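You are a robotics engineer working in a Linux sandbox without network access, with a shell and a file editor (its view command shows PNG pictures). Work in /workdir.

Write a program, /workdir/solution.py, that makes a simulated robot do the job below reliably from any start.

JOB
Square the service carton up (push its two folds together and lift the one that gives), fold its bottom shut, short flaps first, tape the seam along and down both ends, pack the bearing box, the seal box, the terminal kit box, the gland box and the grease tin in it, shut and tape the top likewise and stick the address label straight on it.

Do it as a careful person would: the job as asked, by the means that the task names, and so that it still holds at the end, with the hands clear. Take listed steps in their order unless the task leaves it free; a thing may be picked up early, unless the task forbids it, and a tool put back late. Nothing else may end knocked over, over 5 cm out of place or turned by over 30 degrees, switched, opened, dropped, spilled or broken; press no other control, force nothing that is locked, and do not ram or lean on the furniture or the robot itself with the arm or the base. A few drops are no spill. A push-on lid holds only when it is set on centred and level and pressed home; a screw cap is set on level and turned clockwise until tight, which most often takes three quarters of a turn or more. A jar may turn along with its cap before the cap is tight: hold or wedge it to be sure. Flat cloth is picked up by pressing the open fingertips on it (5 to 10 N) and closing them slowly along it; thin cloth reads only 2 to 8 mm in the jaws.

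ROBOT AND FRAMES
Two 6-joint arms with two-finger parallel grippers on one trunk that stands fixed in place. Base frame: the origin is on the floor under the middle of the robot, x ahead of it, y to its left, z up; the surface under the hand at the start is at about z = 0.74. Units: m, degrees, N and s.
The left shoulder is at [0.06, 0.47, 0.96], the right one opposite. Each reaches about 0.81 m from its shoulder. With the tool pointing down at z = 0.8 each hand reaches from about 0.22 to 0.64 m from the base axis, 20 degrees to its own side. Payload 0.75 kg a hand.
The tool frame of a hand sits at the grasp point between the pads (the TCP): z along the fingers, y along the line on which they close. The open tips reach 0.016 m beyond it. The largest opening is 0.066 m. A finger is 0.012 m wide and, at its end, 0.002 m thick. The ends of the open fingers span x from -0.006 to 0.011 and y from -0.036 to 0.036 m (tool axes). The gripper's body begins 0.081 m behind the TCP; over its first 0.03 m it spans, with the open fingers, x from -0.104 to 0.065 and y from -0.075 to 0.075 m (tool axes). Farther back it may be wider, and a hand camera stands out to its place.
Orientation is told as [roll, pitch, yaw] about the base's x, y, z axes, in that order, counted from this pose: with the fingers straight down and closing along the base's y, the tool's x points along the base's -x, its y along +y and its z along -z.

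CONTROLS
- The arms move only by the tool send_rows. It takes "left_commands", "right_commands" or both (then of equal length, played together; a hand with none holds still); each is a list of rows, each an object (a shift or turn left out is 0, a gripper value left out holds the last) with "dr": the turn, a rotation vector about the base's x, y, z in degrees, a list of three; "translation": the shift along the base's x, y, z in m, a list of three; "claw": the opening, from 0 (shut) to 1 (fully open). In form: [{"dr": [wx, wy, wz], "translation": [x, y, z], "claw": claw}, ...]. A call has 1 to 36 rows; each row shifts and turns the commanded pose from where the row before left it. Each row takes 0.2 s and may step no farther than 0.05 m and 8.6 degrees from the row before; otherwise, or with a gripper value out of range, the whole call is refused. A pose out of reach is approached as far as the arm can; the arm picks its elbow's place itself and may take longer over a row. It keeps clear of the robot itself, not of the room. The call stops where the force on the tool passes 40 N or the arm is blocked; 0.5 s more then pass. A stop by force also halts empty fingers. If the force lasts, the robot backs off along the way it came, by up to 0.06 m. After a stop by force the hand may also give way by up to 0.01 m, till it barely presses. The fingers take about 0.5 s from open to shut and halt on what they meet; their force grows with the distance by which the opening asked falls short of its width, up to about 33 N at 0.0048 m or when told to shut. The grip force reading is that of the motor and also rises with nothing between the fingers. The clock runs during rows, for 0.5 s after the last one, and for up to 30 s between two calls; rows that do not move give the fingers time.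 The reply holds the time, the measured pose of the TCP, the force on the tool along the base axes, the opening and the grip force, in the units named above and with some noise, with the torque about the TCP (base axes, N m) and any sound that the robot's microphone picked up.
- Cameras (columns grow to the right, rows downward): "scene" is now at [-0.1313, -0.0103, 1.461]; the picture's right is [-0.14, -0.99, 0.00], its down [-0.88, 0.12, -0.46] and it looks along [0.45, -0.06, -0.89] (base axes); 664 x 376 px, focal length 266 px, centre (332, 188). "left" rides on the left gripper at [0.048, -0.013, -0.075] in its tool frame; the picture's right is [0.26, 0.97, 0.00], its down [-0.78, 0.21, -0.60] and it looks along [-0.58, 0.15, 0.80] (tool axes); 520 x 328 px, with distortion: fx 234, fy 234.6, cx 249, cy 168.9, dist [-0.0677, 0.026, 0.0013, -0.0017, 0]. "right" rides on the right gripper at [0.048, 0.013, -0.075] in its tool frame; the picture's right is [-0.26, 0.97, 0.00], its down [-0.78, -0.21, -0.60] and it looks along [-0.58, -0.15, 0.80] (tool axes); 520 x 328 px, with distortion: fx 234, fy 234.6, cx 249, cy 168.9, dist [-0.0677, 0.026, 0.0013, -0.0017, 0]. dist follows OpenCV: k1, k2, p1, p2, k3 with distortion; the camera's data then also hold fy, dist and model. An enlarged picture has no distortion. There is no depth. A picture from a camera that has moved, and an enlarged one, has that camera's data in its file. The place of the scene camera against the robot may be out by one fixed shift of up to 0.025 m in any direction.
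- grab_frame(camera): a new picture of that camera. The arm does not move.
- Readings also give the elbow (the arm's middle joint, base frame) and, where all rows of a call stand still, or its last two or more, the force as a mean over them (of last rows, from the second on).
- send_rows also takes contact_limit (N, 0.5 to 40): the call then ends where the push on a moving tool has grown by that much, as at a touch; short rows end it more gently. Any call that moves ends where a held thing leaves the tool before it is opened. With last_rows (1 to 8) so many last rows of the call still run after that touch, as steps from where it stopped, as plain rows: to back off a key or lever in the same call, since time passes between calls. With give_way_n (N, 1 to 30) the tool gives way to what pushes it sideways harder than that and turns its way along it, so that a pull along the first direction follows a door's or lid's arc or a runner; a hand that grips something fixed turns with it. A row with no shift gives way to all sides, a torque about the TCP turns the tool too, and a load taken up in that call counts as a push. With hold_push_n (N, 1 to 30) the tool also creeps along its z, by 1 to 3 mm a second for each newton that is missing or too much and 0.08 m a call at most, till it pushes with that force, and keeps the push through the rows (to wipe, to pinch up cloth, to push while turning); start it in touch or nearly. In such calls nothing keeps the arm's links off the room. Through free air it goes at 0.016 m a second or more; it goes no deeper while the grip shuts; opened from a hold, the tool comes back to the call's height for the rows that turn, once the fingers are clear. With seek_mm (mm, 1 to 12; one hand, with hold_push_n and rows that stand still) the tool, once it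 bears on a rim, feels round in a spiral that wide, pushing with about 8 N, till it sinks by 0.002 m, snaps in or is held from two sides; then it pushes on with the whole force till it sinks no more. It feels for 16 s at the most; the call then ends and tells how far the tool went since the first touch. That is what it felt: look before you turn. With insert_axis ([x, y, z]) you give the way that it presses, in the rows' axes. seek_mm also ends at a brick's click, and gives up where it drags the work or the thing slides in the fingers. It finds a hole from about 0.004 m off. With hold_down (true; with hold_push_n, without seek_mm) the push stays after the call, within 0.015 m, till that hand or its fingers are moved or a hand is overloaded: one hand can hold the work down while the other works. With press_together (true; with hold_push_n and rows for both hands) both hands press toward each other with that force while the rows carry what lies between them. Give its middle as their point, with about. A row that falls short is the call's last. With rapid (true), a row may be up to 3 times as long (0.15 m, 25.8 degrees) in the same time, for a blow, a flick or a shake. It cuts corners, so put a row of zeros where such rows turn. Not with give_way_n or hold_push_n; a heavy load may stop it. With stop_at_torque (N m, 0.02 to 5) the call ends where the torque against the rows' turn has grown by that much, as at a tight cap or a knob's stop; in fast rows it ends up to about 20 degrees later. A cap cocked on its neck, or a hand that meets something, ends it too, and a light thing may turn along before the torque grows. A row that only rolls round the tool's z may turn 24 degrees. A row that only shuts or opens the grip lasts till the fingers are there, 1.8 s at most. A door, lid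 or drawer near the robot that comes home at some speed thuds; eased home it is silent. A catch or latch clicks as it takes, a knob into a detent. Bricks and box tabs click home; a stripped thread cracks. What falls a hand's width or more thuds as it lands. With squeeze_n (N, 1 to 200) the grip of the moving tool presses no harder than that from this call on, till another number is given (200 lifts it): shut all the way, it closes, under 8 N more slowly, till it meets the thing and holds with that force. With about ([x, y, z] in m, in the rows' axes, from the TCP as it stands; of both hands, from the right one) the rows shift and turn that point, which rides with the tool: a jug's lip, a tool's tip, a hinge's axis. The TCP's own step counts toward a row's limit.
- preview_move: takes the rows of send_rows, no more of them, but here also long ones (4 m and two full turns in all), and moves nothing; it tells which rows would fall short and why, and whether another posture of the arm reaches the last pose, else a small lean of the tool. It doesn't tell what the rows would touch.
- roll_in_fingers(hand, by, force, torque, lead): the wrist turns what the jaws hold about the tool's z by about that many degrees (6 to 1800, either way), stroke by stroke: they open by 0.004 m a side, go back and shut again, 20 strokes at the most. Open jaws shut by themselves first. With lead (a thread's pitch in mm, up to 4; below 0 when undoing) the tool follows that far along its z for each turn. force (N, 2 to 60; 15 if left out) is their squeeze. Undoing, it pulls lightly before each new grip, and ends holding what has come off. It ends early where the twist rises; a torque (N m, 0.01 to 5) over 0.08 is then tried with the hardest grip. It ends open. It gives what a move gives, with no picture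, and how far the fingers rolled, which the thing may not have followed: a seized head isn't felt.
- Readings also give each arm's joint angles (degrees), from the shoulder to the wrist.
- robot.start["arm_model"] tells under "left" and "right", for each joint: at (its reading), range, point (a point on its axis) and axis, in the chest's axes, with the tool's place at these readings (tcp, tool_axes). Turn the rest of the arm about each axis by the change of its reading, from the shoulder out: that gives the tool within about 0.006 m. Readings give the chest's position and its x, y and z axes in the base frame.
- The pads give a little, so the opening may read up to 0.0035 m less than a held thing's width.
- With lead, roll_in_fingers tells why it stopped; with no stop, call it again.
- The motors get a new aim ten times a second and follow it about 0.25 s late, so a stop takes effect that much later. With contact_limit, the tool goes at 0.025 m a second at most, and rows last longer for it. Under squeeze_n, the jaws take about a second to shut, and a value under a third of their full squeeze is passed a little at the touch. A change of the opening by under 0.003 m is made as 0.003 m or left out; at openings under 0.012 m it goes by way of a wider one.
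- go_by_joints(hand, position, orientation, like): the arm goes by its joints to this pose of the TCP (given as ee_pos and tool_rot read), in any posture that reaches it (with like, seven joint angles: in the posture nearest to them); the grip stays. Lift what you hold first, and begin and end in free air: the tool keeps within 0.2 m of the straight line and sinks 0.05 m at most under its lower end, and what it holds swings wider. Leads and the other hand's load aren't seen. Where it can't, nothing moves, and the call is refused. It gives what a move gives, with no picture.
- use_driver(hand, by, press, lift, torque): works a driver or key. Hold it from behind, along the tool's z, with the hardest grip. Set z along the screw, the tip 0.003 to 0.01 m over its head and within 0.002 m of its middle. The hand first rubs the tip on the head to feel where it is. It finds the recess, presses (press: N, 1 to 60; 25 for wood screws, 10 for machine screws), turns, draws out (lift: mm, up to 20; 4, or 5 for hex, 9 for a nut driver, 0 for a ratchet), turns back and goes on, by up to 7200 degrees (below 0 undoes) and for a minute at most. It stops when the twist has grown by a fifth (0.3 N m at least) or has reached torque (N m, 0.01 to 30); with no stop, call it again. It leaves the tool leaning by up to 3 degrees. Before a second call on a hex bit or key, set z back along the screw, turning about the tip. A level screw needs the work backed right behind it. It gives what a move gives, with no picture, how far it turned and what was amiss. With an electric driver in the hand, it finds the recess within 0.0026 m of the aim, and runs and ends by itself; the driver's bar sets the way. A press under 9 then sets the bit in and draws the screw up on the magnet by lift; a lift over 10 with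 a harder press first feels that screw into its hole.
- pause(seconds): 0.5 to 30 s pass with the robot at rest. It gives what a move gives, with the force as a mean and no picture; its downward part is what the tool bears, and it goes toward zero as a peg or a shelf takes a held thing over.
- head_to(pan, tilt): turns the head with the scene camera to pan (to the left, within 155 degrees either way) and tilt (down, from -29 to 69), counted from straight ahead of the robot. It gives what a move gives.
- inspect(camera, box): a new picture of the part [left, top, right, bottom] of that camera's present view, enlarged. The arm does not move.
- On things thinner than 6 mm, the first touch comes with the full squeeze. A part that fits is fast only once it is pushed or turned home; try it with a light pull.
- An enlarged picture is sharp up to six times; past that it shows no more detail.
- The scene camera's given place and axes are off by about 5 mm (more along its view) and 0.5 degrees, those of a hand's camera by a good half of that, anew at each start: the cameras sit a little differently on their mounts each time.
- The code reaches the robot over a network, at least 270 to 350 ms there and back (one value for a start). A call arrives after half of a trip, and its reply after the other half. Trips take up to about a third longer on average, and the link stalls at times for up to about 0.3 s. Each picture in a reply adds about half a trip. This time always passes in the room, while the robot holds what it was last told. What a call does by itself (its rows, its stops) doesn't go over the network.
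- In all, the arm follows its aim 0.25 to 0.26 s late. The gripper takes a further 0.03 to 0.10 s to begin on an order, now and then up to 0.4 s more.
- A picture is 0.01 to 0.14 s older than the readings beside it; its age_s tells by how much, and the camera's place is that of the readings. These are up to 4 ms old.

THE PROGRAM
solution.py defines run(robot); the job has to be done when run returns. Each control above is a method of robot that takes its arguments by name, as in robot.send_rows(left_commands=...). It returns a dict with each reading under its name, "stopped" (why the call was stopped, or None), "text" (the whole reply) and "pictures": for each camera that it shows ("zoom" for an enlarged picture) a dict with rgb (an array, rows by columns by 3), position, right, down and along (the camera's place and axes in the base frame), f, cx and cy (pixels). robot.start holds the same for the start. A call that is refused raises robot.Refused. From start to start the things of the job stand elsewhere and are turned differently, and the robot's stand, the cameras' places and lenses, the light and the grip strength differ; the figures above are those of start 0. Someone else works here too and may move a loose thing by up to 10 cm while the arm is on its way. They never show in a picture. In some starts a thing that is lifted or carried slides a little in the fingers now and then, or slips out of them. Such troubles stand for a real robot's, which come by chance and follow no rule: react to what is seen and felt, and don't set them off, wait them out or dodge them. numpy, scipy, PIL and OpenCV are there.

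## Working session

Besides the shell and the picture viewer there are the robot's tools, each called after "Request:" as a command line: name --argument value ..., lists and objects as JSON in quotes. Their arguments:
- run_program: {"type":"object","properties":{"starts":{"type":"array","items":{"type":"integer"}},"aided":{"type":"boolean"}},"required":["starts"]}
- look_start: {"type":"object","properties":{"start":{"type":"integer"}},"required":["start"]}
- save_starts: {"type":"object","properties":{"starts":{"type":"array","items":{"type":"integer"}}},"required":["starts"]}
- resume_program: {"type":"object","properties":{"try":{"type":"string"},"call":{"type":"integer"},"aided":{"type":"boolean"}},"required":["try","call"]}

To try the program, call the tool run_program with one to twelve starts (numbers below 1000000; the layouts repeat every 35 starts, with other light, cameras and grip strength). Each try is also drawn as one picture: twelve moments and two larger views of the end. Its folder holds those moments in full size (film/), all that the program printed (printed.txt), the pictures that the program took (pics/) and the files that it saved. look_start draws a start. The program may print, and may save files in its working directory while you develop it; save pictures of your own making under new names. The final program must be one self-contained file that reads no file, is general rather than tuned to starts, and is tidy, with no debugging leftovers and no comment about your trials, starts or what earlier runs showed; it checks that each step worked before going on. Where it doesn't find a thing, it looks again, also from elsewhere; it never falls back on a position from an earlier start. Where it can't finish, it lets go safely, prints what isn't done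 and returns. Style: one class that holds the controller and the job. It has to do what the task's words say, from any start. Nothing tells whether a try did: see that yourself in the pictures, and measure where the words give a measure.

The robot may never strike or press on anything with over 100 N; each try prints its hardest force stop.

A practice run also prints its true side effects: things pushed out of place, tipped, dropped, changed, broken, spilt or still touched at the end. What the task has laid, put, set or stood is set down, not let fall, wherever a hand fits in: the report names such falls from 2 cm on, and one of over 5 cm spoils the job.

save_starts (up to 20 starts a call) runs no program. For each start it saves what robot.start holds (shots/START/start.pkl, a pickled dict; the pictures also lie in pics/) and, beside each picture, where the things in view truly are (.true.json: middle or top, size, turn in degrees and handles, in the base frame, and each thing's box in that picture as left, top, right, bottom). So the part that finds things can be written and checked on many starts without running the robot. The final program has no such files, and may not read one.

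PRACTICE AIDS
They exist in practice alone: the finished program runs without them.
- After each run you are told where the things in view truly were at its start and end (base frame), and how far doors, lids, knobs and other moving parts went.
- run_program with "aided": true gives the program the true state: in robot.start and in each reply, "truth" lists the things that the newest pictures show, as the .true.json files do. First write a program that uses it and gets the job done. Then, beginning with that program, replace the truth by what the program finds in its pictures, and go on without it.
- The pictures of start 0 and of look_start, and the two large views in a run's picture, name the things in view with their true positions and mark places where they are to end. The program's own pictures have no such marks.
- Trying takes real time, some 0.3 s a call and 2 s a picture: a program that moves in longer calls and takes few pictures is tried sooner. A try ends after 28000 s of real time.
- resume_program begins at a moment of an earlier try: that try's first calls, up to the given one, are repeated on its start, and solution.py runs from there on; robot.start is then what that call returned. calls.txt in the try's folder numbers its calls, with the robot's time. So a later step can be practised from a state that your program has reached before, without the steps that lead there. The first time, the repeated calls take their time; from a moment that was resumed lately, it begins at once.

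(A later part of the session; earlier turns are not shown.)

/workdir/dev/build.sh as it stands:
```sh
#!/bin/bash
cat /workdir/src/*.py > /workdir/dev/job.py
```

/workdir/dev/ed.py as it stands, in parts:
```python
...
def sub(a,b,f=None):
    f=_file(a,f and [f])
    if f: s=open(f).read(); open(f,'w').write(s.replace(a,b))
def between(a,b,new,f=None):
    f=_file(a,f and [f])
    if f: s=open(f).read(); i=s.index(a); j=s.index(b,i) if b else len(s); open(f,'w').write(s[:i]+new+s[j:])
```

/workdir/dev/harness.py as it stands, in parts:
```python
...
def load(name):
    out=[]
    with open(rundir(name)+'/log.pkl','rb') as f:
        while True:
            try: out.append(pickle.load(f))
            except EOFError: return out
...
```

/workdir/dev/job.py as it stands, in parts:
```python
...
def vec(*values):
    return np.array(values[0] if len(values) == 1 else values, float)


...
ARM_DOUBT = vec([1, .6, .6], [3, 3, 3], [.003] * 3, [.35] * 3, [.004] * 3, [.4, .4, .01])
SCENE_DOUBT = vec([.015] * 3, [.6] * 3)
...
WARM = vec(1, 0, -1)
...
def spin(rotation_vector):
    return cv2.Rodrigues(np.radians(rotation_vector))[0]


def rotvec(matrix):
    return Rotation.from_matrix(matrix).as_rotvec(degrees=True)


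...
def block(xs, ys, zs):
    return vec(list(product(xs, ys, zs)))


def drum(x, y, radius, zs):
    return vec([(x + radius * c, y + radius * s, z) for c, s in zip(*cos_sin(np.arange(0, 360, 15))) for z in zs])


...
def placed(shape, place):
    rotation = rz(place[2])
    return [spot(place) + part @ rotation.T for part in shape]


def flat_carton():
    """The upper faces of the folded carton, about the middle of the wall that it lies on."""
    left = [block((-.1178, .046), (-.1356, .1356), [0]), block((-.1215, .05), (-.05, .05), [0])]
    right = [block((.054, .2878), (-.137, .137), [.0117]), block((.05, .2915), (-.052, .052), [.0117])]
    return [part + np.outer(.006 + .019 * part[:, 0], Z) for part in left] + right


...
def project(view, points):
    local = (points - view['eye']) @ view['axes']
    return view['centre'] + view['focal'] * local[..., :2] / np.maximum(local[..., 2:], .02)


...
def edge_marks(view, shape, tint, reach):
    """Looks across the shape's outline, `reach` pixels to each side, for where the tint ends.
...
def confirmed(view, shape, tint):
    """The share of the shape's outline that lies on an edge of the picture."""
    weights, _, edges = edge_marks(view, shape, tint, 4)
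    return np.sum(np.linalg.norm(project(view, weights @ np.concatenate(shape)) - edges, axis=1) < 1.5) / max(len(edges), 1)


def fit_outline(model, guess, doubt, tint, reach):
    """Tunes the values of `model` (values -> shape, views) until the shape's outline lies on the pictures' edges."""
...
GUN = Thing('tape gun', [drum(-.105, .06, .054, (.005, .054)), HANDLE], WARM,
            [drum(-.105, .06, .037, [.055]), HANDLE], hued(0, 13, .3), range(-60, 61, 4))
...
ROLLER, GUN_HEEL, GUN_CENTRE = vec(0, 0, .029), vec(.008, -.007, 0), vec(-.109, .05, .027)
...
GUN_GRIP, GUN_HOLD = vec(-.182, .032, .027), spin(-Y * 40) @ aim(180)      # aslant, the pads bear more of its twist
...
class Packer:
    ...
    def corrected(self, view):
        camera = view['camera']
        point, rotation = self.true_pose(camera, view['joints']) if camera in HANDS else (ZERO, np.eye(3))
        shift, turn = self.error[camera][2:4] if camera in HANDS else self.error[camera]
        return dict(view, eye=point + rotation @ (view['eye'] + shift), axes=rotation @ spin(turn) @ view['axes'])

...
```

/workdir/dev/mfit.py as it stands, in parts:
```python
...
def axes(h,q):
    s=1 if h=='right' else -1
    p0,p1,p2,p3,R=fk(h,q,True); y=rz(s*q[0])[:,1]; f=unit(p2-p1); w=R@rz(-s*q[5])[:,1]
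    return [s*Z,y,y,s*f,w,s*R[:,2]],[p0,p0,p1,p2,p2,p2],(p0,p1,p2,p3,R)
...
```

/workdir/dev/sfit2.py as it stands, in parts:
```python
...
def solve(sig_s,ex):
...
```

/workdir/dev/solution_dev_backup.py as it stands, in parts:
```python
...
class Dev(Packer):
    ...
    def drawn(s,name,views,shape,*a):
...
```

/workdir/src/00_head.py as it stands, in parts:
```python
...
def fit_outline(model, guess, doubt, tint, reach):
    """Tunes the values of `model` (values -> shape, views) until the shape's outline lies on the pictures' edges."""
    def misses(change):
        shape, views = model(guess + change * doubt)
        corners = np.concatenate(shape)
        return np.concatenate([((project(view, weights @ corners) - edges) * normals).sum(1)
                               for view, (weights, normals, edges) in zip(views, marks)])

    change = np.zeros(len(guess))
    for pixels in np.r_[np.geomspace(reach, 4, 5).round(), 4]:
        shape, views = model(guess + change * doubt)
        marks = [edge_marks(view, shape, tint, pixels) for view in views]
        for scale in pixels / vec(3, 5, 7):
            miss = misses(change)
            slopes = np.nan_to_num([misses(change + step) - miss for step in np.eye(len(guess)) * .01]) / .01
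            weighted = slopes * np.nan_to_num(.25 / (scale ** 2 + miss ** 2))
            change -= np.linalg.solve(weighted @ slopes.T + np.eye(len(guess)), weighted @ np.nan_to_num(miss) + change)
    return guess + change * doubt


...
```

View /workdir/dev/v.png

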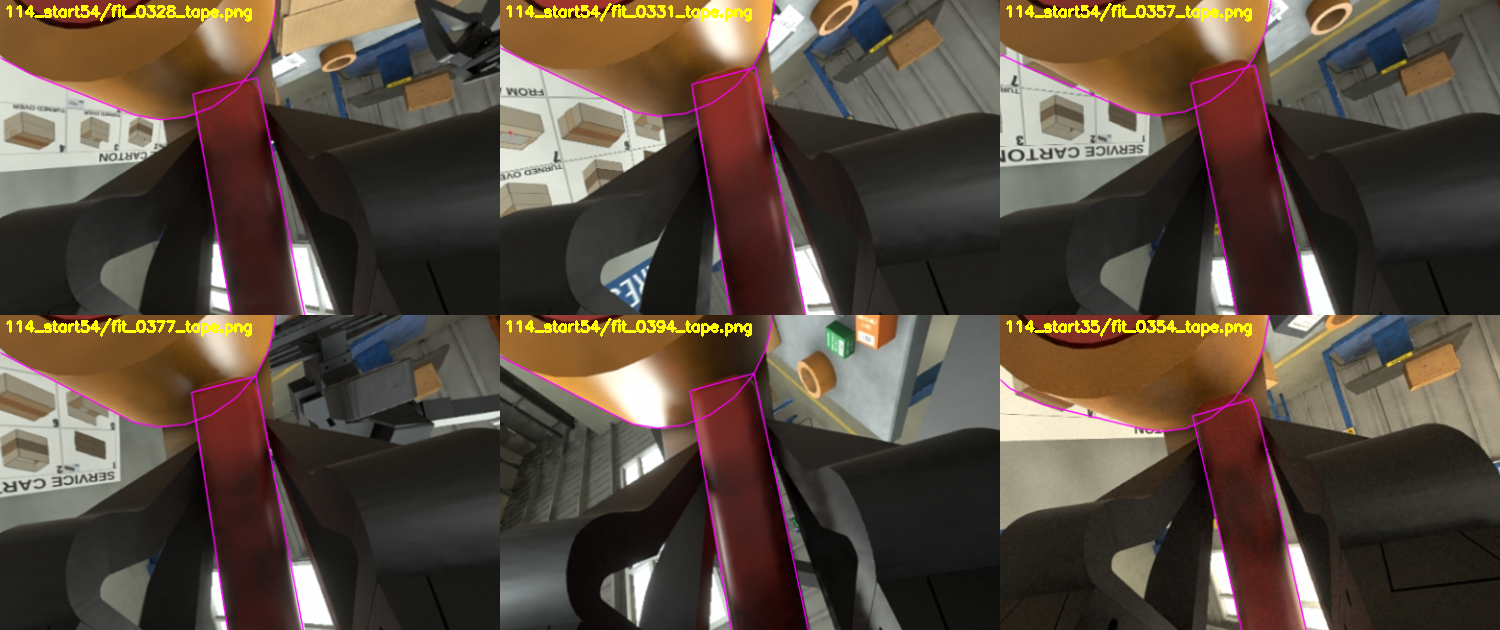

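```bash
cd /workdir && cat > /tmp/g5.py <<'E'
import sys,time; sys.path.insert(0,'/workdir/dev')
from post import *
D=pickle.load(open('/tmp/guns.pkl','rb'))
def fit(d,inhand,guess,doubt,reach=45):
    view=dict(d['view']); view['rgb']=view['rgb'].astype('f4'); point,rotation=d['pose']; origin,axes=inhand; res=[0]
    def model(values):
        turned=axes@spin(values[3:]); res[0]=origin+axes@(GUN_GRIP+values[:3])-turned@GUN_GRIP,turned
        return [point+(res[0][0]+part@turned.T)@rotation.T for part in GUN.outline],[view]
    v=fit_outline(model,vec(guess),vec(doubt),WARM,reach); sh,_=model(v)
    return res[0],confirmed(view,sh,WARM)
def err(d,ih):
    o,A=ih; to,tA=d['true']; return ((o+A@ROLLER)-(to+tA@ROLLER))@tA*1e3
def par(ih):
    o,A=ih; return np.r_[GUN_HOLD@(o+A@GUN_GRIP)*1e3,rotvec(GUN_HOLD@A)]
NOM=(-GUN_HOLD.T@GUN_GRIP,GUN_HOLD.T)
if __name__=='__main__':
  row=[]
  for d in D:
    if d['first']:
        if row: print(*row)
        row=[d['run'],'\t']; ih,sh=fit(d,NOM,np.zeros(6),(.004,.001,.003,2,8,2))
    else: ih,sh=fit(d,ih,np.zeros(6),(.001,.0005,.001,.5,3,2))
    p,t=par(ih),par(d['true'])
    row.append('%3.0f(%2.0f/%2.0f)'%(err(d,ih)[2],p[4],t[4]))
  print(*row)
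E
OMP_NUM_THREADS=1 python3 /tmp/g5.py
```

```text
114_start35 	  -2(-2/-2)  -4(-3/-3)  10(-6/-1)  -4(-4/-4)  -1(-4/-4)  -2(-4/-4)  -5(-6/-6)
114_start35 	  -6(-2/-2)  -4(-2/-2)  -5(-1/-1)  -5(-1/-1)  -3(-1/-1)  -2(-1/-1)  -3(-1/-1)
114_start37 	  -5(-0/ 1)  -2(-0/ 1)  -2( 1/ 2)  -1( 1/ 1)  -2( 2/ 1)  -3( 2/ 1)  -0( 2/ 2)
114_start37 	  -3(-3/-2)  -2(-3/-1)  -1(-1/-0)  -3(-2/-1)  -1(-1/-1)  -0(-1/-1)  -0(-1/-1)
114_start40 	   1(-1/-0)   2(-1/-0)   3(-1/-0)   4(-2/-1)   1(-2/-2)   1(-2/-2)   3(-1/-1)
114_start40 	   5( 1/ 2)   2( 1/ 1)   1( 2/ 2)   2( 1/ 2)   2( 2/ 2)  -1( 3/ 2)   2( 2/ 2)
114_start42 	 -15( 2/-9) -17( 2/-9) -29( 0/-14) -26(-2/-18) -41(-5/-25) -28(-9/-25) -54(-8/-33)
114_start42 	  -7(-0/-1)  -4(-1/-0)  -3( 1/ 1)
114_start54 	  -4(-0/ 0)  -1( 2/ 3)  12( 0/ 5)  -1( 2/ 3)   1( 3/ 3)   1( 3/ 3)  -1( 4/ 4)
114_start54 	  -2(-0/ 0)  -1( 2/ 3)   9( 1/ 5)  -1( 1/ 1)   1( 1/ 1)   0( 1/ 1)  -0( 2/ 2)
114_start54 	 -26(-0/-16) -21(-0/-16) -44(-3/-26) -71(-3/-38) -81(-2/-40) -81(-2/-40) -83(-1/-40)
114_start54 	  -2(-1/-0)  -3(-0/ 0)  -4( 1/ 1)
114_start56 	  -0(-0/ 0)   1(-1/ 0)  -2( 1/ 2)   2( 1/ 1)   2( 0/ 0)   3( 0/ 1)  -0( 0/ 1)
114_start56 	 -20(-0/-16) -25( 0/-16) -43(-2/-25) -85(-1/-41) -79(-2/-40) -77(-2/-40) -79(-2/-39)
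114_start56 	  -1(-0/ 0)   2(-1/ 0)   0( 1/ 2)
113_start16 	  -5(-1/-1)  -9(-1/-1)  -5(-0/ 1)  -7(-0/ 0)  -3(-1/ 0)  -4(-1/ 0)  -8(-0/-0)
113_start16 	 -10( 1/ 1)  -7( 1/ 1)  -5( 2/ 3)  -7( 3/ 2)   0( 1/ 2)  -3( 1/ 2)  -7( 4/ 4)
113_start17 	   2(-4/-3)  -1(-5/-3)  -3(-3/-2)  -1(-3/-3)  -3(-4/-4)  -2(-4/-4)  -2(-4/-4)
113_start17 	  -1(-3/-3)   2(-4/-3)  -1(-2/-2)  -0(-2/-2)   1(-2/-2)  -1(-2/-2)  -1(-2/-2)
113_start19 	  -4(-0/ 0)  -3(-0/ 0)  -1( 1/ 1)  -2(-0/ 0)   5(-1/ 0)   8(-3/-0)   0(-1/-1)
113_start19 	  -2(-0/ 1)  -1(-0/ 1)  -1( 2/ 2)  -1( 0/ 1)   4(-1/ 1)   7(-1/ 1)  -0( 0/ 0)
113_start20 	   2(-1/-1)   1(-1/-1)   2( 1/ 1)   4( 1/ 1)   3( 1/ 1)   3( 1/ 1)   4( 1/ 1)
113_start20 	   1(-2/-1)  -0(-1/-1)   3(-0/ 1)   2(-1/-0)   2(-0/-0)   4(-1/-0)   3(-0/-0)
113_start23 	   3( 3/ 3)   0( 2/ 2)  -0( 4/ 4)  -1( 4/ 4)   3( 4/ 4)   7( 3/ 4)   1( 5/ 5)
113_start23 	   1( 2/ 2)   3( 1/ 1)   2( 2/ 2)  -1( 2/ 2)   3( 2/ 2)   3( 2/ 1)   1( 3/ 3)
113_start24 	  -3(-0/-0)  -3(-0/-0)  -2( 1/ 1)  -4( 0/ 1)  -3( 1/ 0)  -1( 1/ 1)  -3( 1/ 1)
113_start24 	  -2(-1/-1)  -3(-1/-1)  -5( 1/ 1)  -3( 1/ 1)  -3( 1/ 0)  -2( 1/ 1)  -3( 1/ 1)
112_start15 	   3(-1/ 0)  -1(-1/ 0)  -1( 1/ 1)   1(-1/ 0)   4(-2/-0)   5(-2/-0)   1(-1/-1)
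112_start15 	   2(-0/ 0)   1( 0/-0)   1( 2/ 2)   3( 2/ 2)   7(-0/ 1)   5( 0/ 1)   0( 2/ 2)
112_start18 	   5(-0/-0)   5( 0/-0)   4( 1/ 1)   7( 1/ 1)   6( 1/ 2)   6( 0/ 2)   4( 1/ 2)
112_start18 	   3(-0/-0)   4( 0/-0)   8( 1/ 1)   5( 1/ 1)   6( 1/ 2)   4( 1/ 1)   6( 1/ 2)
112_start22 	   2(-1/ 0)   6(-1/ 1)   6( 2/ 2)   3( 1/ 2)   4( 1/ 2)   3( 1/ 2)   2( 2/ 2)
112_start22 	   2(-1/ 0)   2( 1/ 1)  13(-2/ 2)   9(-1/ 2)   6(-1/ 0)   6(-1/ 0)   3(-0/-0)
112_start3 	   6( 0/ 2)   2( 0/ 1)   0( 1/ 2)   3(-0/ 1)   2(-1/ 1)   1(-1/ 0)  -0( 0/ 1)
112_start3 	   6(-1/ 0)   2(-1/ 0)  -0(-0/ 1)   3(-1/ 0)   2(-1/ 0)   3(-1/ 1)  -1( 0/ 1)
```

```bash
cd /workdir && cat > /tmp/g6.py <<'E'
import sys; sys.path.insert(0,'/tmp')
from g5 import *
BAD={('114_start42',289),('114_start54',1110),('114_start56',905)}
def chain(f):
    E=[]; skip=False
    for d in D:
        if d['first']: skip=(d['run'],d['n']) in BAD; ih=NOM; k=0; E.append([]) if not skip else 0
        if skip: continue
        ih,sh=f(d,ih,k); k+=1; E[-1].append(np.r_[err(d,ih),par(ih)[4]-par(d['true'])[4],sh])
    E=vec([e for e in E if len(e)==7]); c=E[...,2]-np.median(E[...,2],1)[:,None]
    return 'lat rms %s max %s  roty rms %s share %s'%(np.sqrt((c**2).mean(0)).round(1),abs(c).max(0).round(),np.sqrt((E[...,3]**2).mean(0)).round(1),E[...,4].min(0).round(2))
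L,T=(.004,.001,.003,2,8,2),(.001,.0005,.001,.5,3,2); z=np.zeros(6)
for name,f in dict(
  base=lambda d,ih,k: fit(d,ih,z,T if k else L),
  r20=lambda d,ih,k: fit(d,ih,z,T if k else L,20 if k else 45),
  r10=lambda d,ih,k: fit(d,ih,z,T if k else L,10 if k else 45),
  best=lambda d,ih,k: max((fit(d,ih,z,T if k else L,r) for r in (12,45)),key=lambda x:x[1]),
  best3=lambda d,ih,k: max((fit(d,ih,(0,0,0,0,t,0),T if k else L,16) for t in (0,4,-4)),key=lambda x:x[1]),
  ).items(): print(name,chain(f),flush=True)
E
OMP_NUM_THREADS=1 python3 /tmp/g6.py
```

```text
base lat rms [2.2 1.5 4.1 1.4 2.4 3.  1.3] max [ 4.  4. 12.  4.  7. 10.  3.]  roty rms [0.8 0.8 1.7 0.7 0.9 1.  0.3] share [0.52 0.28 0.21 0.44 0.12 0.09 0.48]
r20 lat rms [2.2 1.5 4.1 1.4 2.3 2.6 1.3] max [ 4.  4. 12.  4.  7.  9.  3.]  roty rms [0.8 0.8 1.7 0.7 0.9 0.9 0.3] share [0.52 0.28 0.23 0.44 0.16 0.13 0.51]
r10 lat rms [2.9 1.6 4.5 2.6 2.9 3.1 4.7] max [11.  6. 17. 12. 10. 10. 19.]  roty rms [0.8 1.3 2.1 1.4 1.2 1.2 1.3] share [0.52 0.28 0.29 0.38 0.16 0.13 0.24]
best lat rms [2.2 1.4 3.5 1.4 2.3 2.7 1.3] max [ 4.  4. 13.  4.  7. 10.  3.]  roty rms [0.8 0.8 1.5 0.7 0.9 0.9 0.3] share [0.52 0.29 0.23 0.44 0.16 0.13 0.48]
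best3 lat rms [2.1 1.4 4.  1.8 2.6 2.8 3.8] max [ 4.  3. 13.  7.  8. 11. 20.]  roty rms [0.8 0.8 1.4 0.8 0.9 1.  1.3] share [0.52 0.28 0.31 0.33 0.16 0.13 0.48]
```

```bash
cd /workdir && cat > /tmp/g7.py <<'E'
import sys; sys.path.insert(0,'/tmp')
from g5 import *
ims=[]
L,T=(.004,.001,.003,2,8,2),(.001,.0005,.001,.5,3,2); z=np.zeros(6)
for d in D:
    if d['run'] not in('114_start54','114_start35','112_start22'): continue
    if d['first']: ih=NOM; k=0
    ih,sh=fit(d,ih,z,T if k else L); k+=1
    if k==3 and 8<err(d,ih)[2]:
        v=dict(d['view']); p,R=d['pose']; S=2.5
        im=cv2.resize(v['rgb'][:,:,::-1],None,fx=S,fy=S,interpolation=cv2.INTER_CUBIC); v['rgb']=v['rgb'].astype('f4')
        shape=[p+(ih[0]+part@ih[1].T)@R.T for part in GUN.outline]
        w,n,e=edge_marks(v,shape,WARM,4)
        for a,b in zip(project(v,w@np.concatenate(shape)),e):
            cv2.circle(im,tuple(((a+.5)*S).astype(int)),2,(255,0,255),-1)
            if not np.isnan(b[0]): cv2.circle(im,tuple(((b+.5)*S).astype(int)),2,(0,255,0),-1)
        ims.append(im[:500,:900]); print(d['run'],d['n'],par(ih).round(1),par(d['true']).round(1))
cv2.imwrite('dev/v.png',np.vstack([np.hstack(ims[:2]),np.hstack(ims[2:4])]))
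E
OMP_NUM_THREADS=1 python3 /tmp/g7.py
```

```text
114_start35 354 [ 0.1 -0.5 -0.5 -1.5 -5.6  0.3] [ 3.8 -4.6  4.   0.2 -1.3  0.8]
114_start54 357 [4.2 0.  0.1 0.2 0.  0.5] [ 8.8 -3.3  3.3  2.1  4.6  1.2]
114_start54 539 [ 3.8 -0.1  0.  -0.1  0.9  0.7] [ 7.8 -2.8  3.1  0.5  4.6  1.4]
112_start22 904 [ 3.  -2.5 -2.9 -0.7 -2.1 -1.4] [ 7.4  4.7 -2.7  0.5  1.8  1.2]
```

View /workdir/dev/v.png

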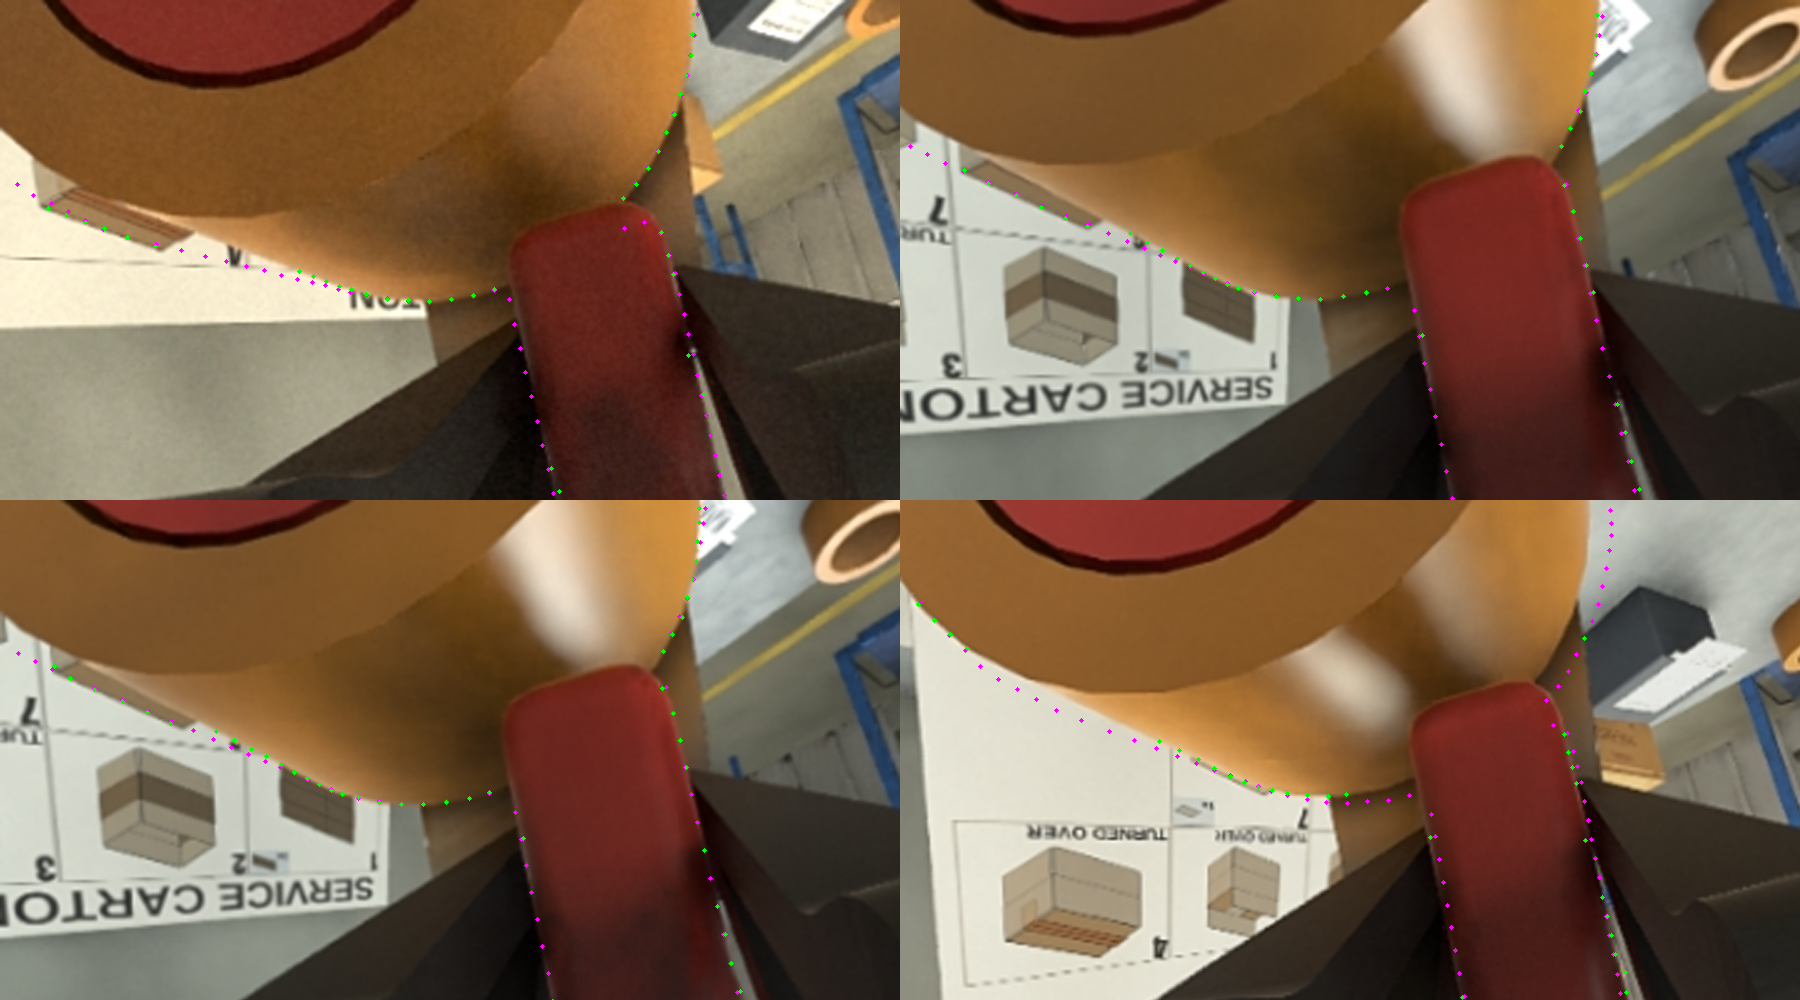

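```bash
cd /workdir && grep -n 'fit_outline' src/*.py dev/*.py | grep -v 'dev/job.py'; sed -n 39,66p src/30_erect.py; sed -n 92,95p src/20_eyes.py; sed -n 184,194p src/20_eyes.py; grep -n -A12 'def drawn' dev/wrap.py | cut -c1-200
```

```text
src/00_head.py:317:def fit_outline(model, guess, doubt, tint, reach):
src/20_eyes.py:93:        place = fit_outline(lambda values: (placed(shape, values), views), vec(guess), vec(doubt), tint, reach)
src/20_eyes.py:192:        values = fit_outline(model, guess, np.r_[[(.03, .03, 3)], ARM_DOUBT, ARM_DOUBT, SCENE_DOUBT].ravel(), WARM, 45)
src/30_erect.py:54:                values = fit_outline(model, np.r_[values[:3], guess, scene_error.ravel()],
src/40_tape.py:95:        values = fit_outline(model, np.zeros(6), vec(doubt), WARM, 45)
dev/final_solution.py:308:def fit_outline(model, guess, doubt, tint, reach):
dev/final_solution.py:702:        place = fit_outline(lambda values: (placed(shape, values), views), vec(guess), vec(doubt), tint, reach)
dev/final_solution.py:797:        values = fit_outline(model, guess, np.r_[[(.03, .03, 3)], ARM_DOUBT, ARM_DOUBT, SCENE_DOUBT].ravel(), WARM, 45)
dev/final_solution.py:853:                values = fit_outline(model, np.r_[values[:3], guess, scene_error.ravel()],
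dev/final_solution.py:1310:        values = fit_outline(model, np.zeros(6), vec(doubt), WARM, 45)
dev/solution_dev_backup.py:307:def fit_outline(model, guess, doubt, tint, reach):
dev/solution_dev_backup.py:700:        place = fit_outline(lambda values: (placed(shape, values), views), vec(guess), vec(doubt), tint, reach)
dev/solution_dev_backup.py:798:        values = fit_outline(model, guess, np.r_[[(.03, .03, 3)], ARM_DOUBT, ARM_DOUBT, SCENE_DOUBT].ravel(), WARM, 45)
dev/solution_dev_backup.py:852:            values = fit_outline(model, np.r_[self.carton, guess, scene_error.ravel()],
dev/solution_dev_backup.py:1296:        values = fit_outline(model, np.zeros(6), vec(doubt), WARM, 45)
dev/t_find.py:4:old=fit_outline; rows=[]
dev/t_find.py:15:fit_outline=spy
dev/t_gun.py:11:    v=fit_outline(model,np.zeros(6),vec(doubt),tint,reach); shape,_=model(v)
dev/t_gun.py:35:        v=fit_outline(model,np.zeros(4),vec(.004,.0001,.003,.003),vec(1,-1,0),20); res.append([*v*1e3,confirmed(e['view'],model(v)[0],vec(1,-1,0))*100])
dev/t_gun4.py:17:        v=fit_outline(model,np.zeros(6),vec(d if e['first'] else doubt),WARM,45); shape,_=model(v)
    def find_carton(self, shape, guess, doubt, hands=HANDS):
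        """Updates the carton's place from the lookouts, and gives the values that set its shape.

        The hands' cameras are the surer ones, so the scene camera's error is tuned along with it.
        """
        def model(values):
            self.error['scene'] = values[-6:].reshape(2, 3)
            return placed(shape(values[3:-6]), values), [self.corrected(view) for view in views]

        self.park(*hands)
        scene_error = self.error['scene']
        for reach in (20, 35):
            views = [self.snap('scene', self.zoom_box(spot(self.carton, .1), .22)), *map(self.snap, hands)]
            values = self.carton
            for pixels in (reach, 20):      # a fit from afar finds the place, but may leave the shape amiss
                values = fit_outline(model, np.r_[values[:3], guess, scene_error.ravel()],
                                     np.r_[.02, .02, 6, doubt, SCENE_DOUBT.ravel() * .4], WARM, pixels)
            outline, views = model(values)
            shares = sorted(confirmed(view, outline, WARM) for view in views)
            self.drawn('carton', views, outline, values[:-6], shares)  #dev
            if shares[1] > .35:
                self.carton, self.shape = values[:3], shape(values[3:-6])
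                return values[3:-6]
            self.error['scene'] = scene_error
            self.carton = self.search(self.look('scene'), shape(guess), tan, self.carton, (.2, .2),
                                      self.carton[2] + np.arange(-40, 41, 4))[0]
        raise Trouble('the carton is not seen as it should be')

    def locate(self, shape, guess, views, tint=WARM, reach=20, doubt=(.02, .02, 5)):
        place = fit_outline(lambda values: (placed(shape, values), views), vec(guess), vec(doubt), tint, reach)
        return place, max(confirmed(view, placed(shape, place), tint) for view in views)

    def fit_errors(self, place, views):
        """Finds the arms' and cameras' errors from pictures of the flat carton."""
        def model(values):
            rows = values.reshape(-1, 3)
            self.error = {LEFT: rows[1:7], RIGHT: rows[7:13], 'scene': rows[13:]}
            return placed(flat_carton(), rows[0]), [self.corrected(view) for view in views]

        guess = np.r_[[place], self.error[LEFT], self.error[RIGHT], self.error['scene']].ravel()
        values = fit_outline(model, guess, np.r_[[(.03, .03, 3)], ARM_DOUBT, ARM_DOUBT, SCENE_DOUBT].ravel(), WARM, 45)
        shape, views = model(values)
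        return values[:3], [confirmed(view, shape, WARM) for view in views]
35:    def drawn(s,name,views,shape,*a):
36-        s.log(name,*a,'|',s.state() if name=='carton' else s.thing(name))
37-        if not Dev.out or s.robot.n<s.robot._quiet: return
38-        ims=[]
39-        for v in views:
40-            im=np.nan_to_num(v['rgb'])[:,:,::-1].astype('u1').copy(); px=project(v,np.concatenate(shape))
41-            for rim in silhouette(px,shape,im.shape[:2])[1]: cv2.polylines(im,[(px[rim]*16).astype('i4')],True,(255,0,255),1,cv2.LINE_AA,4)
42-            ims.append(cv2.resize(im,(int(im.shape[1]*328/im.shape[0]),328)))
43-        cv2.imwrite(f"{Dev.folder}/fit_{s.robot.n:04d}_{name.split()[0]}.png",np.hstack(ims))
44-def drive(robot,replay=None,first=0,upto=0,last=99,quiet=None):
45-    "first: step to begin with, from the checkpoint of the try 'replay'; calls up to 'upto' are replayed"
46-    R=harness.Rec(robot,replay,upto); R._quiet=upto if quiet is None else quiet; s=Dev(R)
47-    if replay:
```

```bash
cd /workdir && cp -r src /tmp/src_before_hub && PYTHONPATH=dev python3 - <<'E'
from ed import *
between('def fit_outline(model','    return guess + change * doubt','''def fit_outline(model, guess, doubt, reach):
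    """Tunes the values of `model` (values -> a list of view, shape and tint) until the shapes' outlines lie on the pictures' edges."""
    def misses(change):
        return np.concatenate([((project(view, weights @ np.concatenate(shape)) - edges) * normals).sum(1)
                               for (view, shape, _), (weights, normals, edges) in zip(model(guess + change * doubt), marks)])

    change = np.zeros(len(guess))
    for pixels in np.r_[np.geomspace(reach, 4, 5).round(), 4]:
        marks = [edge_marks(*sight, pixels) for sight in model(guess + change * doubt)]
        for scale in pixels / vec(3, 5, 7):
            miss = misses(change)
            slopes = np.nan_to_num([misses(change + step) - miss for step in np.eye(len(guess)) * .01]) / .01
            weighted = slopes * np.nan_to_num(.25 / (scale ** 2 + miss ** 2))
            change -= np.linalg.solve(weighted @ slopes.T + np.eye(len(guess)), weighted @ np.nan_to_num(miss) + change)
''')
E
sed -n '/^def fit_outline/,/^def tan/p' src/00_head.py; cat dev/ed.py
```

```text
def fit_outline(model, guess, doubt, reach):
    """Tunes the values of `model` (values -> a list of view, shape and tint) until the shapes' outlines lie on the pictures' edges."""
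    def misses(change):
        return np.concatenate([((project(view, weights @ np.concatenate(shape)) - edges) * normals).sum(1)
                               for (view, shape, _), (weights, normals, edges) in zip(model(guess + change * doubt), marks)])

    change = np.zeros(len(guess))
    for pixels in np.r_[np.geomspace(reach, 4, 5).round(), 4]:
        marks = [edge_marks(*sight, pixels) for sight in model(guess + change * doubt)]
        for scale in pixels / vec(3, 5, 7):
            miss = misses(change)
            slopes = np.nan_to_num([misses(change + step) - miss for step in np.eye(len(guess)) * .01]) / .01
            weighted = slopes * np.nan_to_num(.25 / (scale ** 2 + miss ** 2))
            change -= np.linalg.solve(weighted @ slopes.T + np.eye(len(guess)), weighted @ np.nan_to_num(miss) + change)
    return guess + change * doubt


def tan(colours):
"sub(a,b): replaces a unique text in src/*.py; between(a,b,new): from a up to b. Failures are reported, the rest goes on."
import glob
def _file(a,files):
    hit=[f for f in files or sorted(glob.glob('/workdir/src/*.py')) if a in open(f).read()]
    if len(hit)!=1 or open(hit[0]).read().count(a)!=1: print('FAILED',len(hit),repr(a[:90])); return None
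    return hit[0]
def sub(a,b,f=None):
    f=_file(a,f and [f])
    if f: s=open(f).read(); open(f,'w').write(s.replace(a,b))
def between(a,b,new,f=None):
    f=_file(a,f and [f])
    if f: s=open(f).read(); i=s.index(a); j=s.index(b,i) if b else len(s); open(f,'w').write(s[:i]+new+s[j:])
```

```bash
cd /workdir && PYTHONPATH=dev python3 - <<'E'
from ed import *
sub('''        place = fit_outline(lambda values: (placed(shape, values), views), vec(guess), vec(doubt), tint, reach)
''','''        place = fit_outline(lambda values: [(view, placed(shape, values), tint) for view in views], vec(guess), vec(doubt), reach)
''')
sub('''            return placed(flat_carton(), rows[0]), [self.corrected(view) for view in views]
''','''            outline = placed(flat_carton(), rows[0])
            return [(self.corrected(view), outline, WARM) for view in views]
''')
sub('''ARM_DOUBT, ARM_DOUBT, SCENE_DOUBT].ravel(), WARM, 45)
        shape, views = model(values)
        return values[:3], [confirmed(view, shape, WARM) for view in views]''','''ARM_DOUBT, ARM_DOUBT, SCENE_DOUBT].ravel(), 45)
        return values[:3], [confirmed(*sight) for sight in model(values)]''')
sub('''            return placed(shape(values[3:-6]), values), [self.corrected(view) for view in views]
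''','''            outline = placed(shape(values[3:-6]), values)
            return [(self.corrected(view), outline, WARM) for view in views]
''')
sub('''SCENE_DOUBT.ravel() * .4], WARM, pixels)
            outline, views = model(values)
            shares = sorted(confirmed(view, outline, WARM) for view in views)
            self.drawn('carton', views, outline, values[:-6], shares)  #dev
''','''SCENE_DOUBT.ravel() * .4], pixels)
            shares = sorted(confirmed(*sight) for sight in model(values))
            self.drawn('carton', [sight[0] for sight in model(values)], model(values)[0][1], values[:-6], shares)  #dev
''')
E
dev/build.sh; cat > /tmp/g8.py <<'E'
import sys; sys.path.insert(0,'/tmp')
from g5 import D,err,par,NOM
sys.path.insert(0,'/workdir/dev')
from post import *
BAD={('114_start42',289),('114_start54',1110),('114_start56',905)}
def fit(d,inhand,guess,doubt,reach=45,hub=None,tint=None):
    view=dict(d['view']); view['rgb']=view['rgb'].astype('f4'); point,rotation=d['pose']; origin,axes=inhand; res=[0]
    def model(values):
        turned=axes@spin(values[3:6]); res[0]=origin+axes@(GUN_GRIP+values[:3])-turned@GUN_GRIP,turned
        w=lambda shape: [point+(res[0][0]+part@turned.T)@rotation.T for part in shape]
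        return [(view,w(GUN.outline),WARM)]+([(view,w(hub(values)),tint)] if hub else [])
    v=fit_outline(model,vec(guess),vec(doubt),reach); S=model(v)
    return res[0],[confirmed(*s) for s in S],v
L,T=(.004,.001,.003,2,8,2),(.001,.0005,.001,.5,3,2); z=np.zeros(6)
if __name__=='__main__':
  R=[]
  for d in D:
    if d['first']: skip=(d['run'],d['n']) in BAD; ih=NOM; k=0
    if skip: continue
    ih,sh,_=fit(d,ih,z,T if k else L); k+=1
    if sh[0]>.58:
        def hub(v): return [drum(-.105,.06,.037+v[6],(.054,.056+v[7]))]
        _,sh2,v=fit(d,ih,np.zeros(8),(1e-5,1e-5,1e-5,.01,.01,.01,.004,1e-5),30,hub,-Y)
        R.append([v[6]*1e3,sh2[1],par(ih)[0],par(ih)[4]])
  R=vec(R); print(len(R),np.percentile(R,[5,25,50,75,95],axis=0).round(2)); ok=R[:,1]>.6; print(ok.mean(),np.corrcoef(R[ok].T)[0].round(2))
E
OMP_NUM_THREADS=1 python3 /tmp/g8.py 2>&1 | tail
```

```text
113 [[ 0.28  0.5  -0.89 -3.47]
 [ 0.69  0.67  0.05 -1.08]
 [ 1.09  0.77  1.02 -0.12]
 [ 1.3   0.83  2.06  1.05]
 [ 1.63  0.88  4.94  2.43]]
0.8761061946902655 [ 1.   -0.44  0.07  0.08]
```

```bash
cd /workdir && cat > /tmp/g9.py <<'E'
import sys; sys.path.insert(0,'/tmp')
from g8 import *
def chain(f):
    E=[]; skip=False
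    for d in D:
        if d['first']: skip=(d['run'],d['n']) in BAD; ih=NOM; k=0; E.append([]) if not skip else 0
        if skip: continue
        ih,sh,_=f(d,ih,k); k+=1; E[-1].append(np.r_[err(d,ih),par(ih)[4]-par(d['true'])[4],sh])
    E=vec([e for e in E if len(e)==7]); m=np.median(E[...,2],1); c=E[...,2]-m[:,None]
    return 'lat rms %s max %s med %.1f+-%.1f roty rms %s\n     x,y rms %s share min %s %s'%(np.sqrt((c**2).mean(0)).round(1),abs(c).max(0).round(),m.mean(),m.std(),np.sqrt((E[...,3]**2).mean(0)).round(1),(E[...,:2]-np.median(E[...,:2],1)[:,None]).std((0,1)).round(1),E[...,4].min(0).round(2),E[...,-1].min(0).round(2))
H=lambda v:[drum(-.105,.06,.038,(.054,.056))]
T2=(.002,.0005,.001,.5,3,2)
V=dict(
  hubG=lambda d,ih,k: fit(d,ih,z,T if k else L,45,H,-Y),
  hubRG=lambda d,ih,k: fit(d,ih,z,T if k else L,45,H,vec(.3,-1,0)),
  hubG2=lambda d,ih,k: fit(d,ih,z,T2 if k else L,45,H,-Y),
  hubG3=lambda d,ih,k: fit(d,ih,z,(.002,.0005,.002,1,4,2) if k else L,45,H,-Y),
  )
for name in sys.argv[1:]: print(name,chain(V[name]),flush=True)
E
export OMP_NUM_THREADS=1; python3 /tmp/g9.py hubG hubRG & python3 /tmp/g9.py hubG2 hubG3; wait
```

```text
hubG lat rms [2.3 1.1 1.6 1.5 2.3 2.6 1.3] max [5. 3. 4. 4. 6. 6. 3.] med -0.3+-3.1 roty rms [0.7 0.7 0.6 0.5 0.8 0.8 0.4]
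     x,y rms [1.9 2. ] share min [0.46 0.33 0.44 0.47 0.12 0.07 0.51] [0.76 0.05 0.73 0.67 0.69 0.69 0.  ]
hubG2 lat rms [2.3 1.2 1.7 1.6 2.3 2.7 1.4] max [5. 3. 4. 4. 6. 7. 3.] med -0.5+-3.1 roty rms [0.7 0.7 0.4 0.5 0.7 0.8 0.4]
     x,y rms [2. 2.] share min [0.46 0.44 0.4  0.47 0.12 0.1  0.51] [0.76 0.75 0.74 0.67 0.69 0.69 0.  ]
hubRG lat rms [2.3 1.1 1.6 1.5 2.2 2.6 1.3] max [5. 3. 4. 4. 6. 6. 3.] med -0.3+-3.1 roty rms [0.7 0.7 0.6 0.5 0.8 0.8 0.4]
     x,y rms [1.9 2. ] share min [0.46 0.34 0.44 0.47 0.12 0.07 0.51] [0.76 0.05 0.73 0.67 0.69 0.69 0.  ]
hubG3 lat rms [2.3 1.2 1.6 1.5 2.5 3.  1.4] max [5. 3. 4. 4. 7. 8. 4.] med -0.5+-3.0 roty rms [0.7 0.7 0.5 0.5 0.8 0.9 0.3]
     x,y rms [2. 2.] share min [0.46 0.44 0.41 0.47 0.13 0.12 0.51] [0.76 0.75 0.74 0.67 0.69 0.69 0.  ]
```

```bash
cd /workdir && cat > /tmp/g10.py <<'E'
import sys; sys.path.insert(0,'/tmp')
from g8 import *
H=lambda v:[drum(-.105,.06,.038,(.054,.056))]
T2=(.002,.0005,.001,.5,3,2)
part=int(sys.argv[1]); runs=sorted({d['run'] for d in D})[part::2]
for d in D:
    if d['run'] not in runs: continue
    if d['first']: bad=(d['run'],d['n']) in BAD; ih=NOM; k=0
    r=fit(d,ih,z,T2 if k else L,45,H,-Y); k+=1
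    if sum(r[1])<.95 or (bad and k==1):
        c=[r]+[fit(d,ih,np.r_[s,0,s[2]*500,0],L,45,H,-Y) for s in block((0,.012,.025),[0],(0,-.012,-.025))]
        b=max(c,key=lambda x:sum(x[1]))
        print(d['run'],k,'BAD'*bad,vec(r[1]).round(2),err(d,r[0]).round(),'->',vec(b[1]).round(2),par(b[0]).round(),err(d,b[0]).round(),'second',round(sorted(sum(x[1]) for x in c if np.linalg.norm(par(x[0])[:3]-par(b[0])[:3])>10)[-1],2) if any(np.linalg.norm(par(x[0])[:3]-par(b[0])[:3])>10 for x in c) else '')
        r=b
    ih=r[0]
E
export OMP_NUM_THREADS=1; python3 /tmp/g10.py 0 > /tmp/o0 & python3 /tmp/g10.py 1 > /tmp/o1; wait; cat /tmp/o0 /tmp/o1 | sed 's/  */ /g; s/\. / /g'
```

```text
114_start54 7 [0.67 0 ] [-2 5 -2.] -> [0.67 0.12] [ 9 0 -1 -1 5 -3.] [-1 6 -2.] second 0.42
114_start54 1 BAD [0.28 0.04] [ -5 5 -24.] -> [0.85 0.69] [ 2 1 -29 -0 -16 -1.] [-3 3 -4.] second 0.53
113_start19 6 [0.12 0.79] [-4 -4 5.] -> [0.15 0.87] [-2 2 -0 -1 -1 -4.] [-5 -7 6.] second 0.95
113_start19 7 [0.6 0.33] [-0 5 -1.] -> [0.67 0.84] [ 2 1 -2 1 -1 -5.] [-1 5 -1.] second 0.95
113_start19 5 [0.12 0.78] [-2 -1 3.] -> [0.15 0.83] [-1 1 -0 -1 -0 -2.] [-4 -3 5.] second 0.13
113_start19 6 [0.1 0.78] [-4 -4 7.] -> [0.13 0.87] [-2 1 1 -1 -1 -4.] [-6 -7 9.] second 0.83
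113_start23 6 [0.13 0.82] [-2 -5 5.] -> [0.13 0.91] [ 6 2 -1 0 5 -0.] [ 1 0 -3.] second 0.17
114_start42 1 BAD [0.44 0.04] [ -1 2 -24.] -> [0.78 0.71] [ -3 -1 -24 -0 -10 -1.] [-2 1 -2.] second 0.52
114_start56 1 BAD [0.39 0.03] [ -2 -2 -19.] -> [0.86 0.64] [ 0 -0 -29 0 -16 -1.] [-2 -0 2.] second 0.59
```

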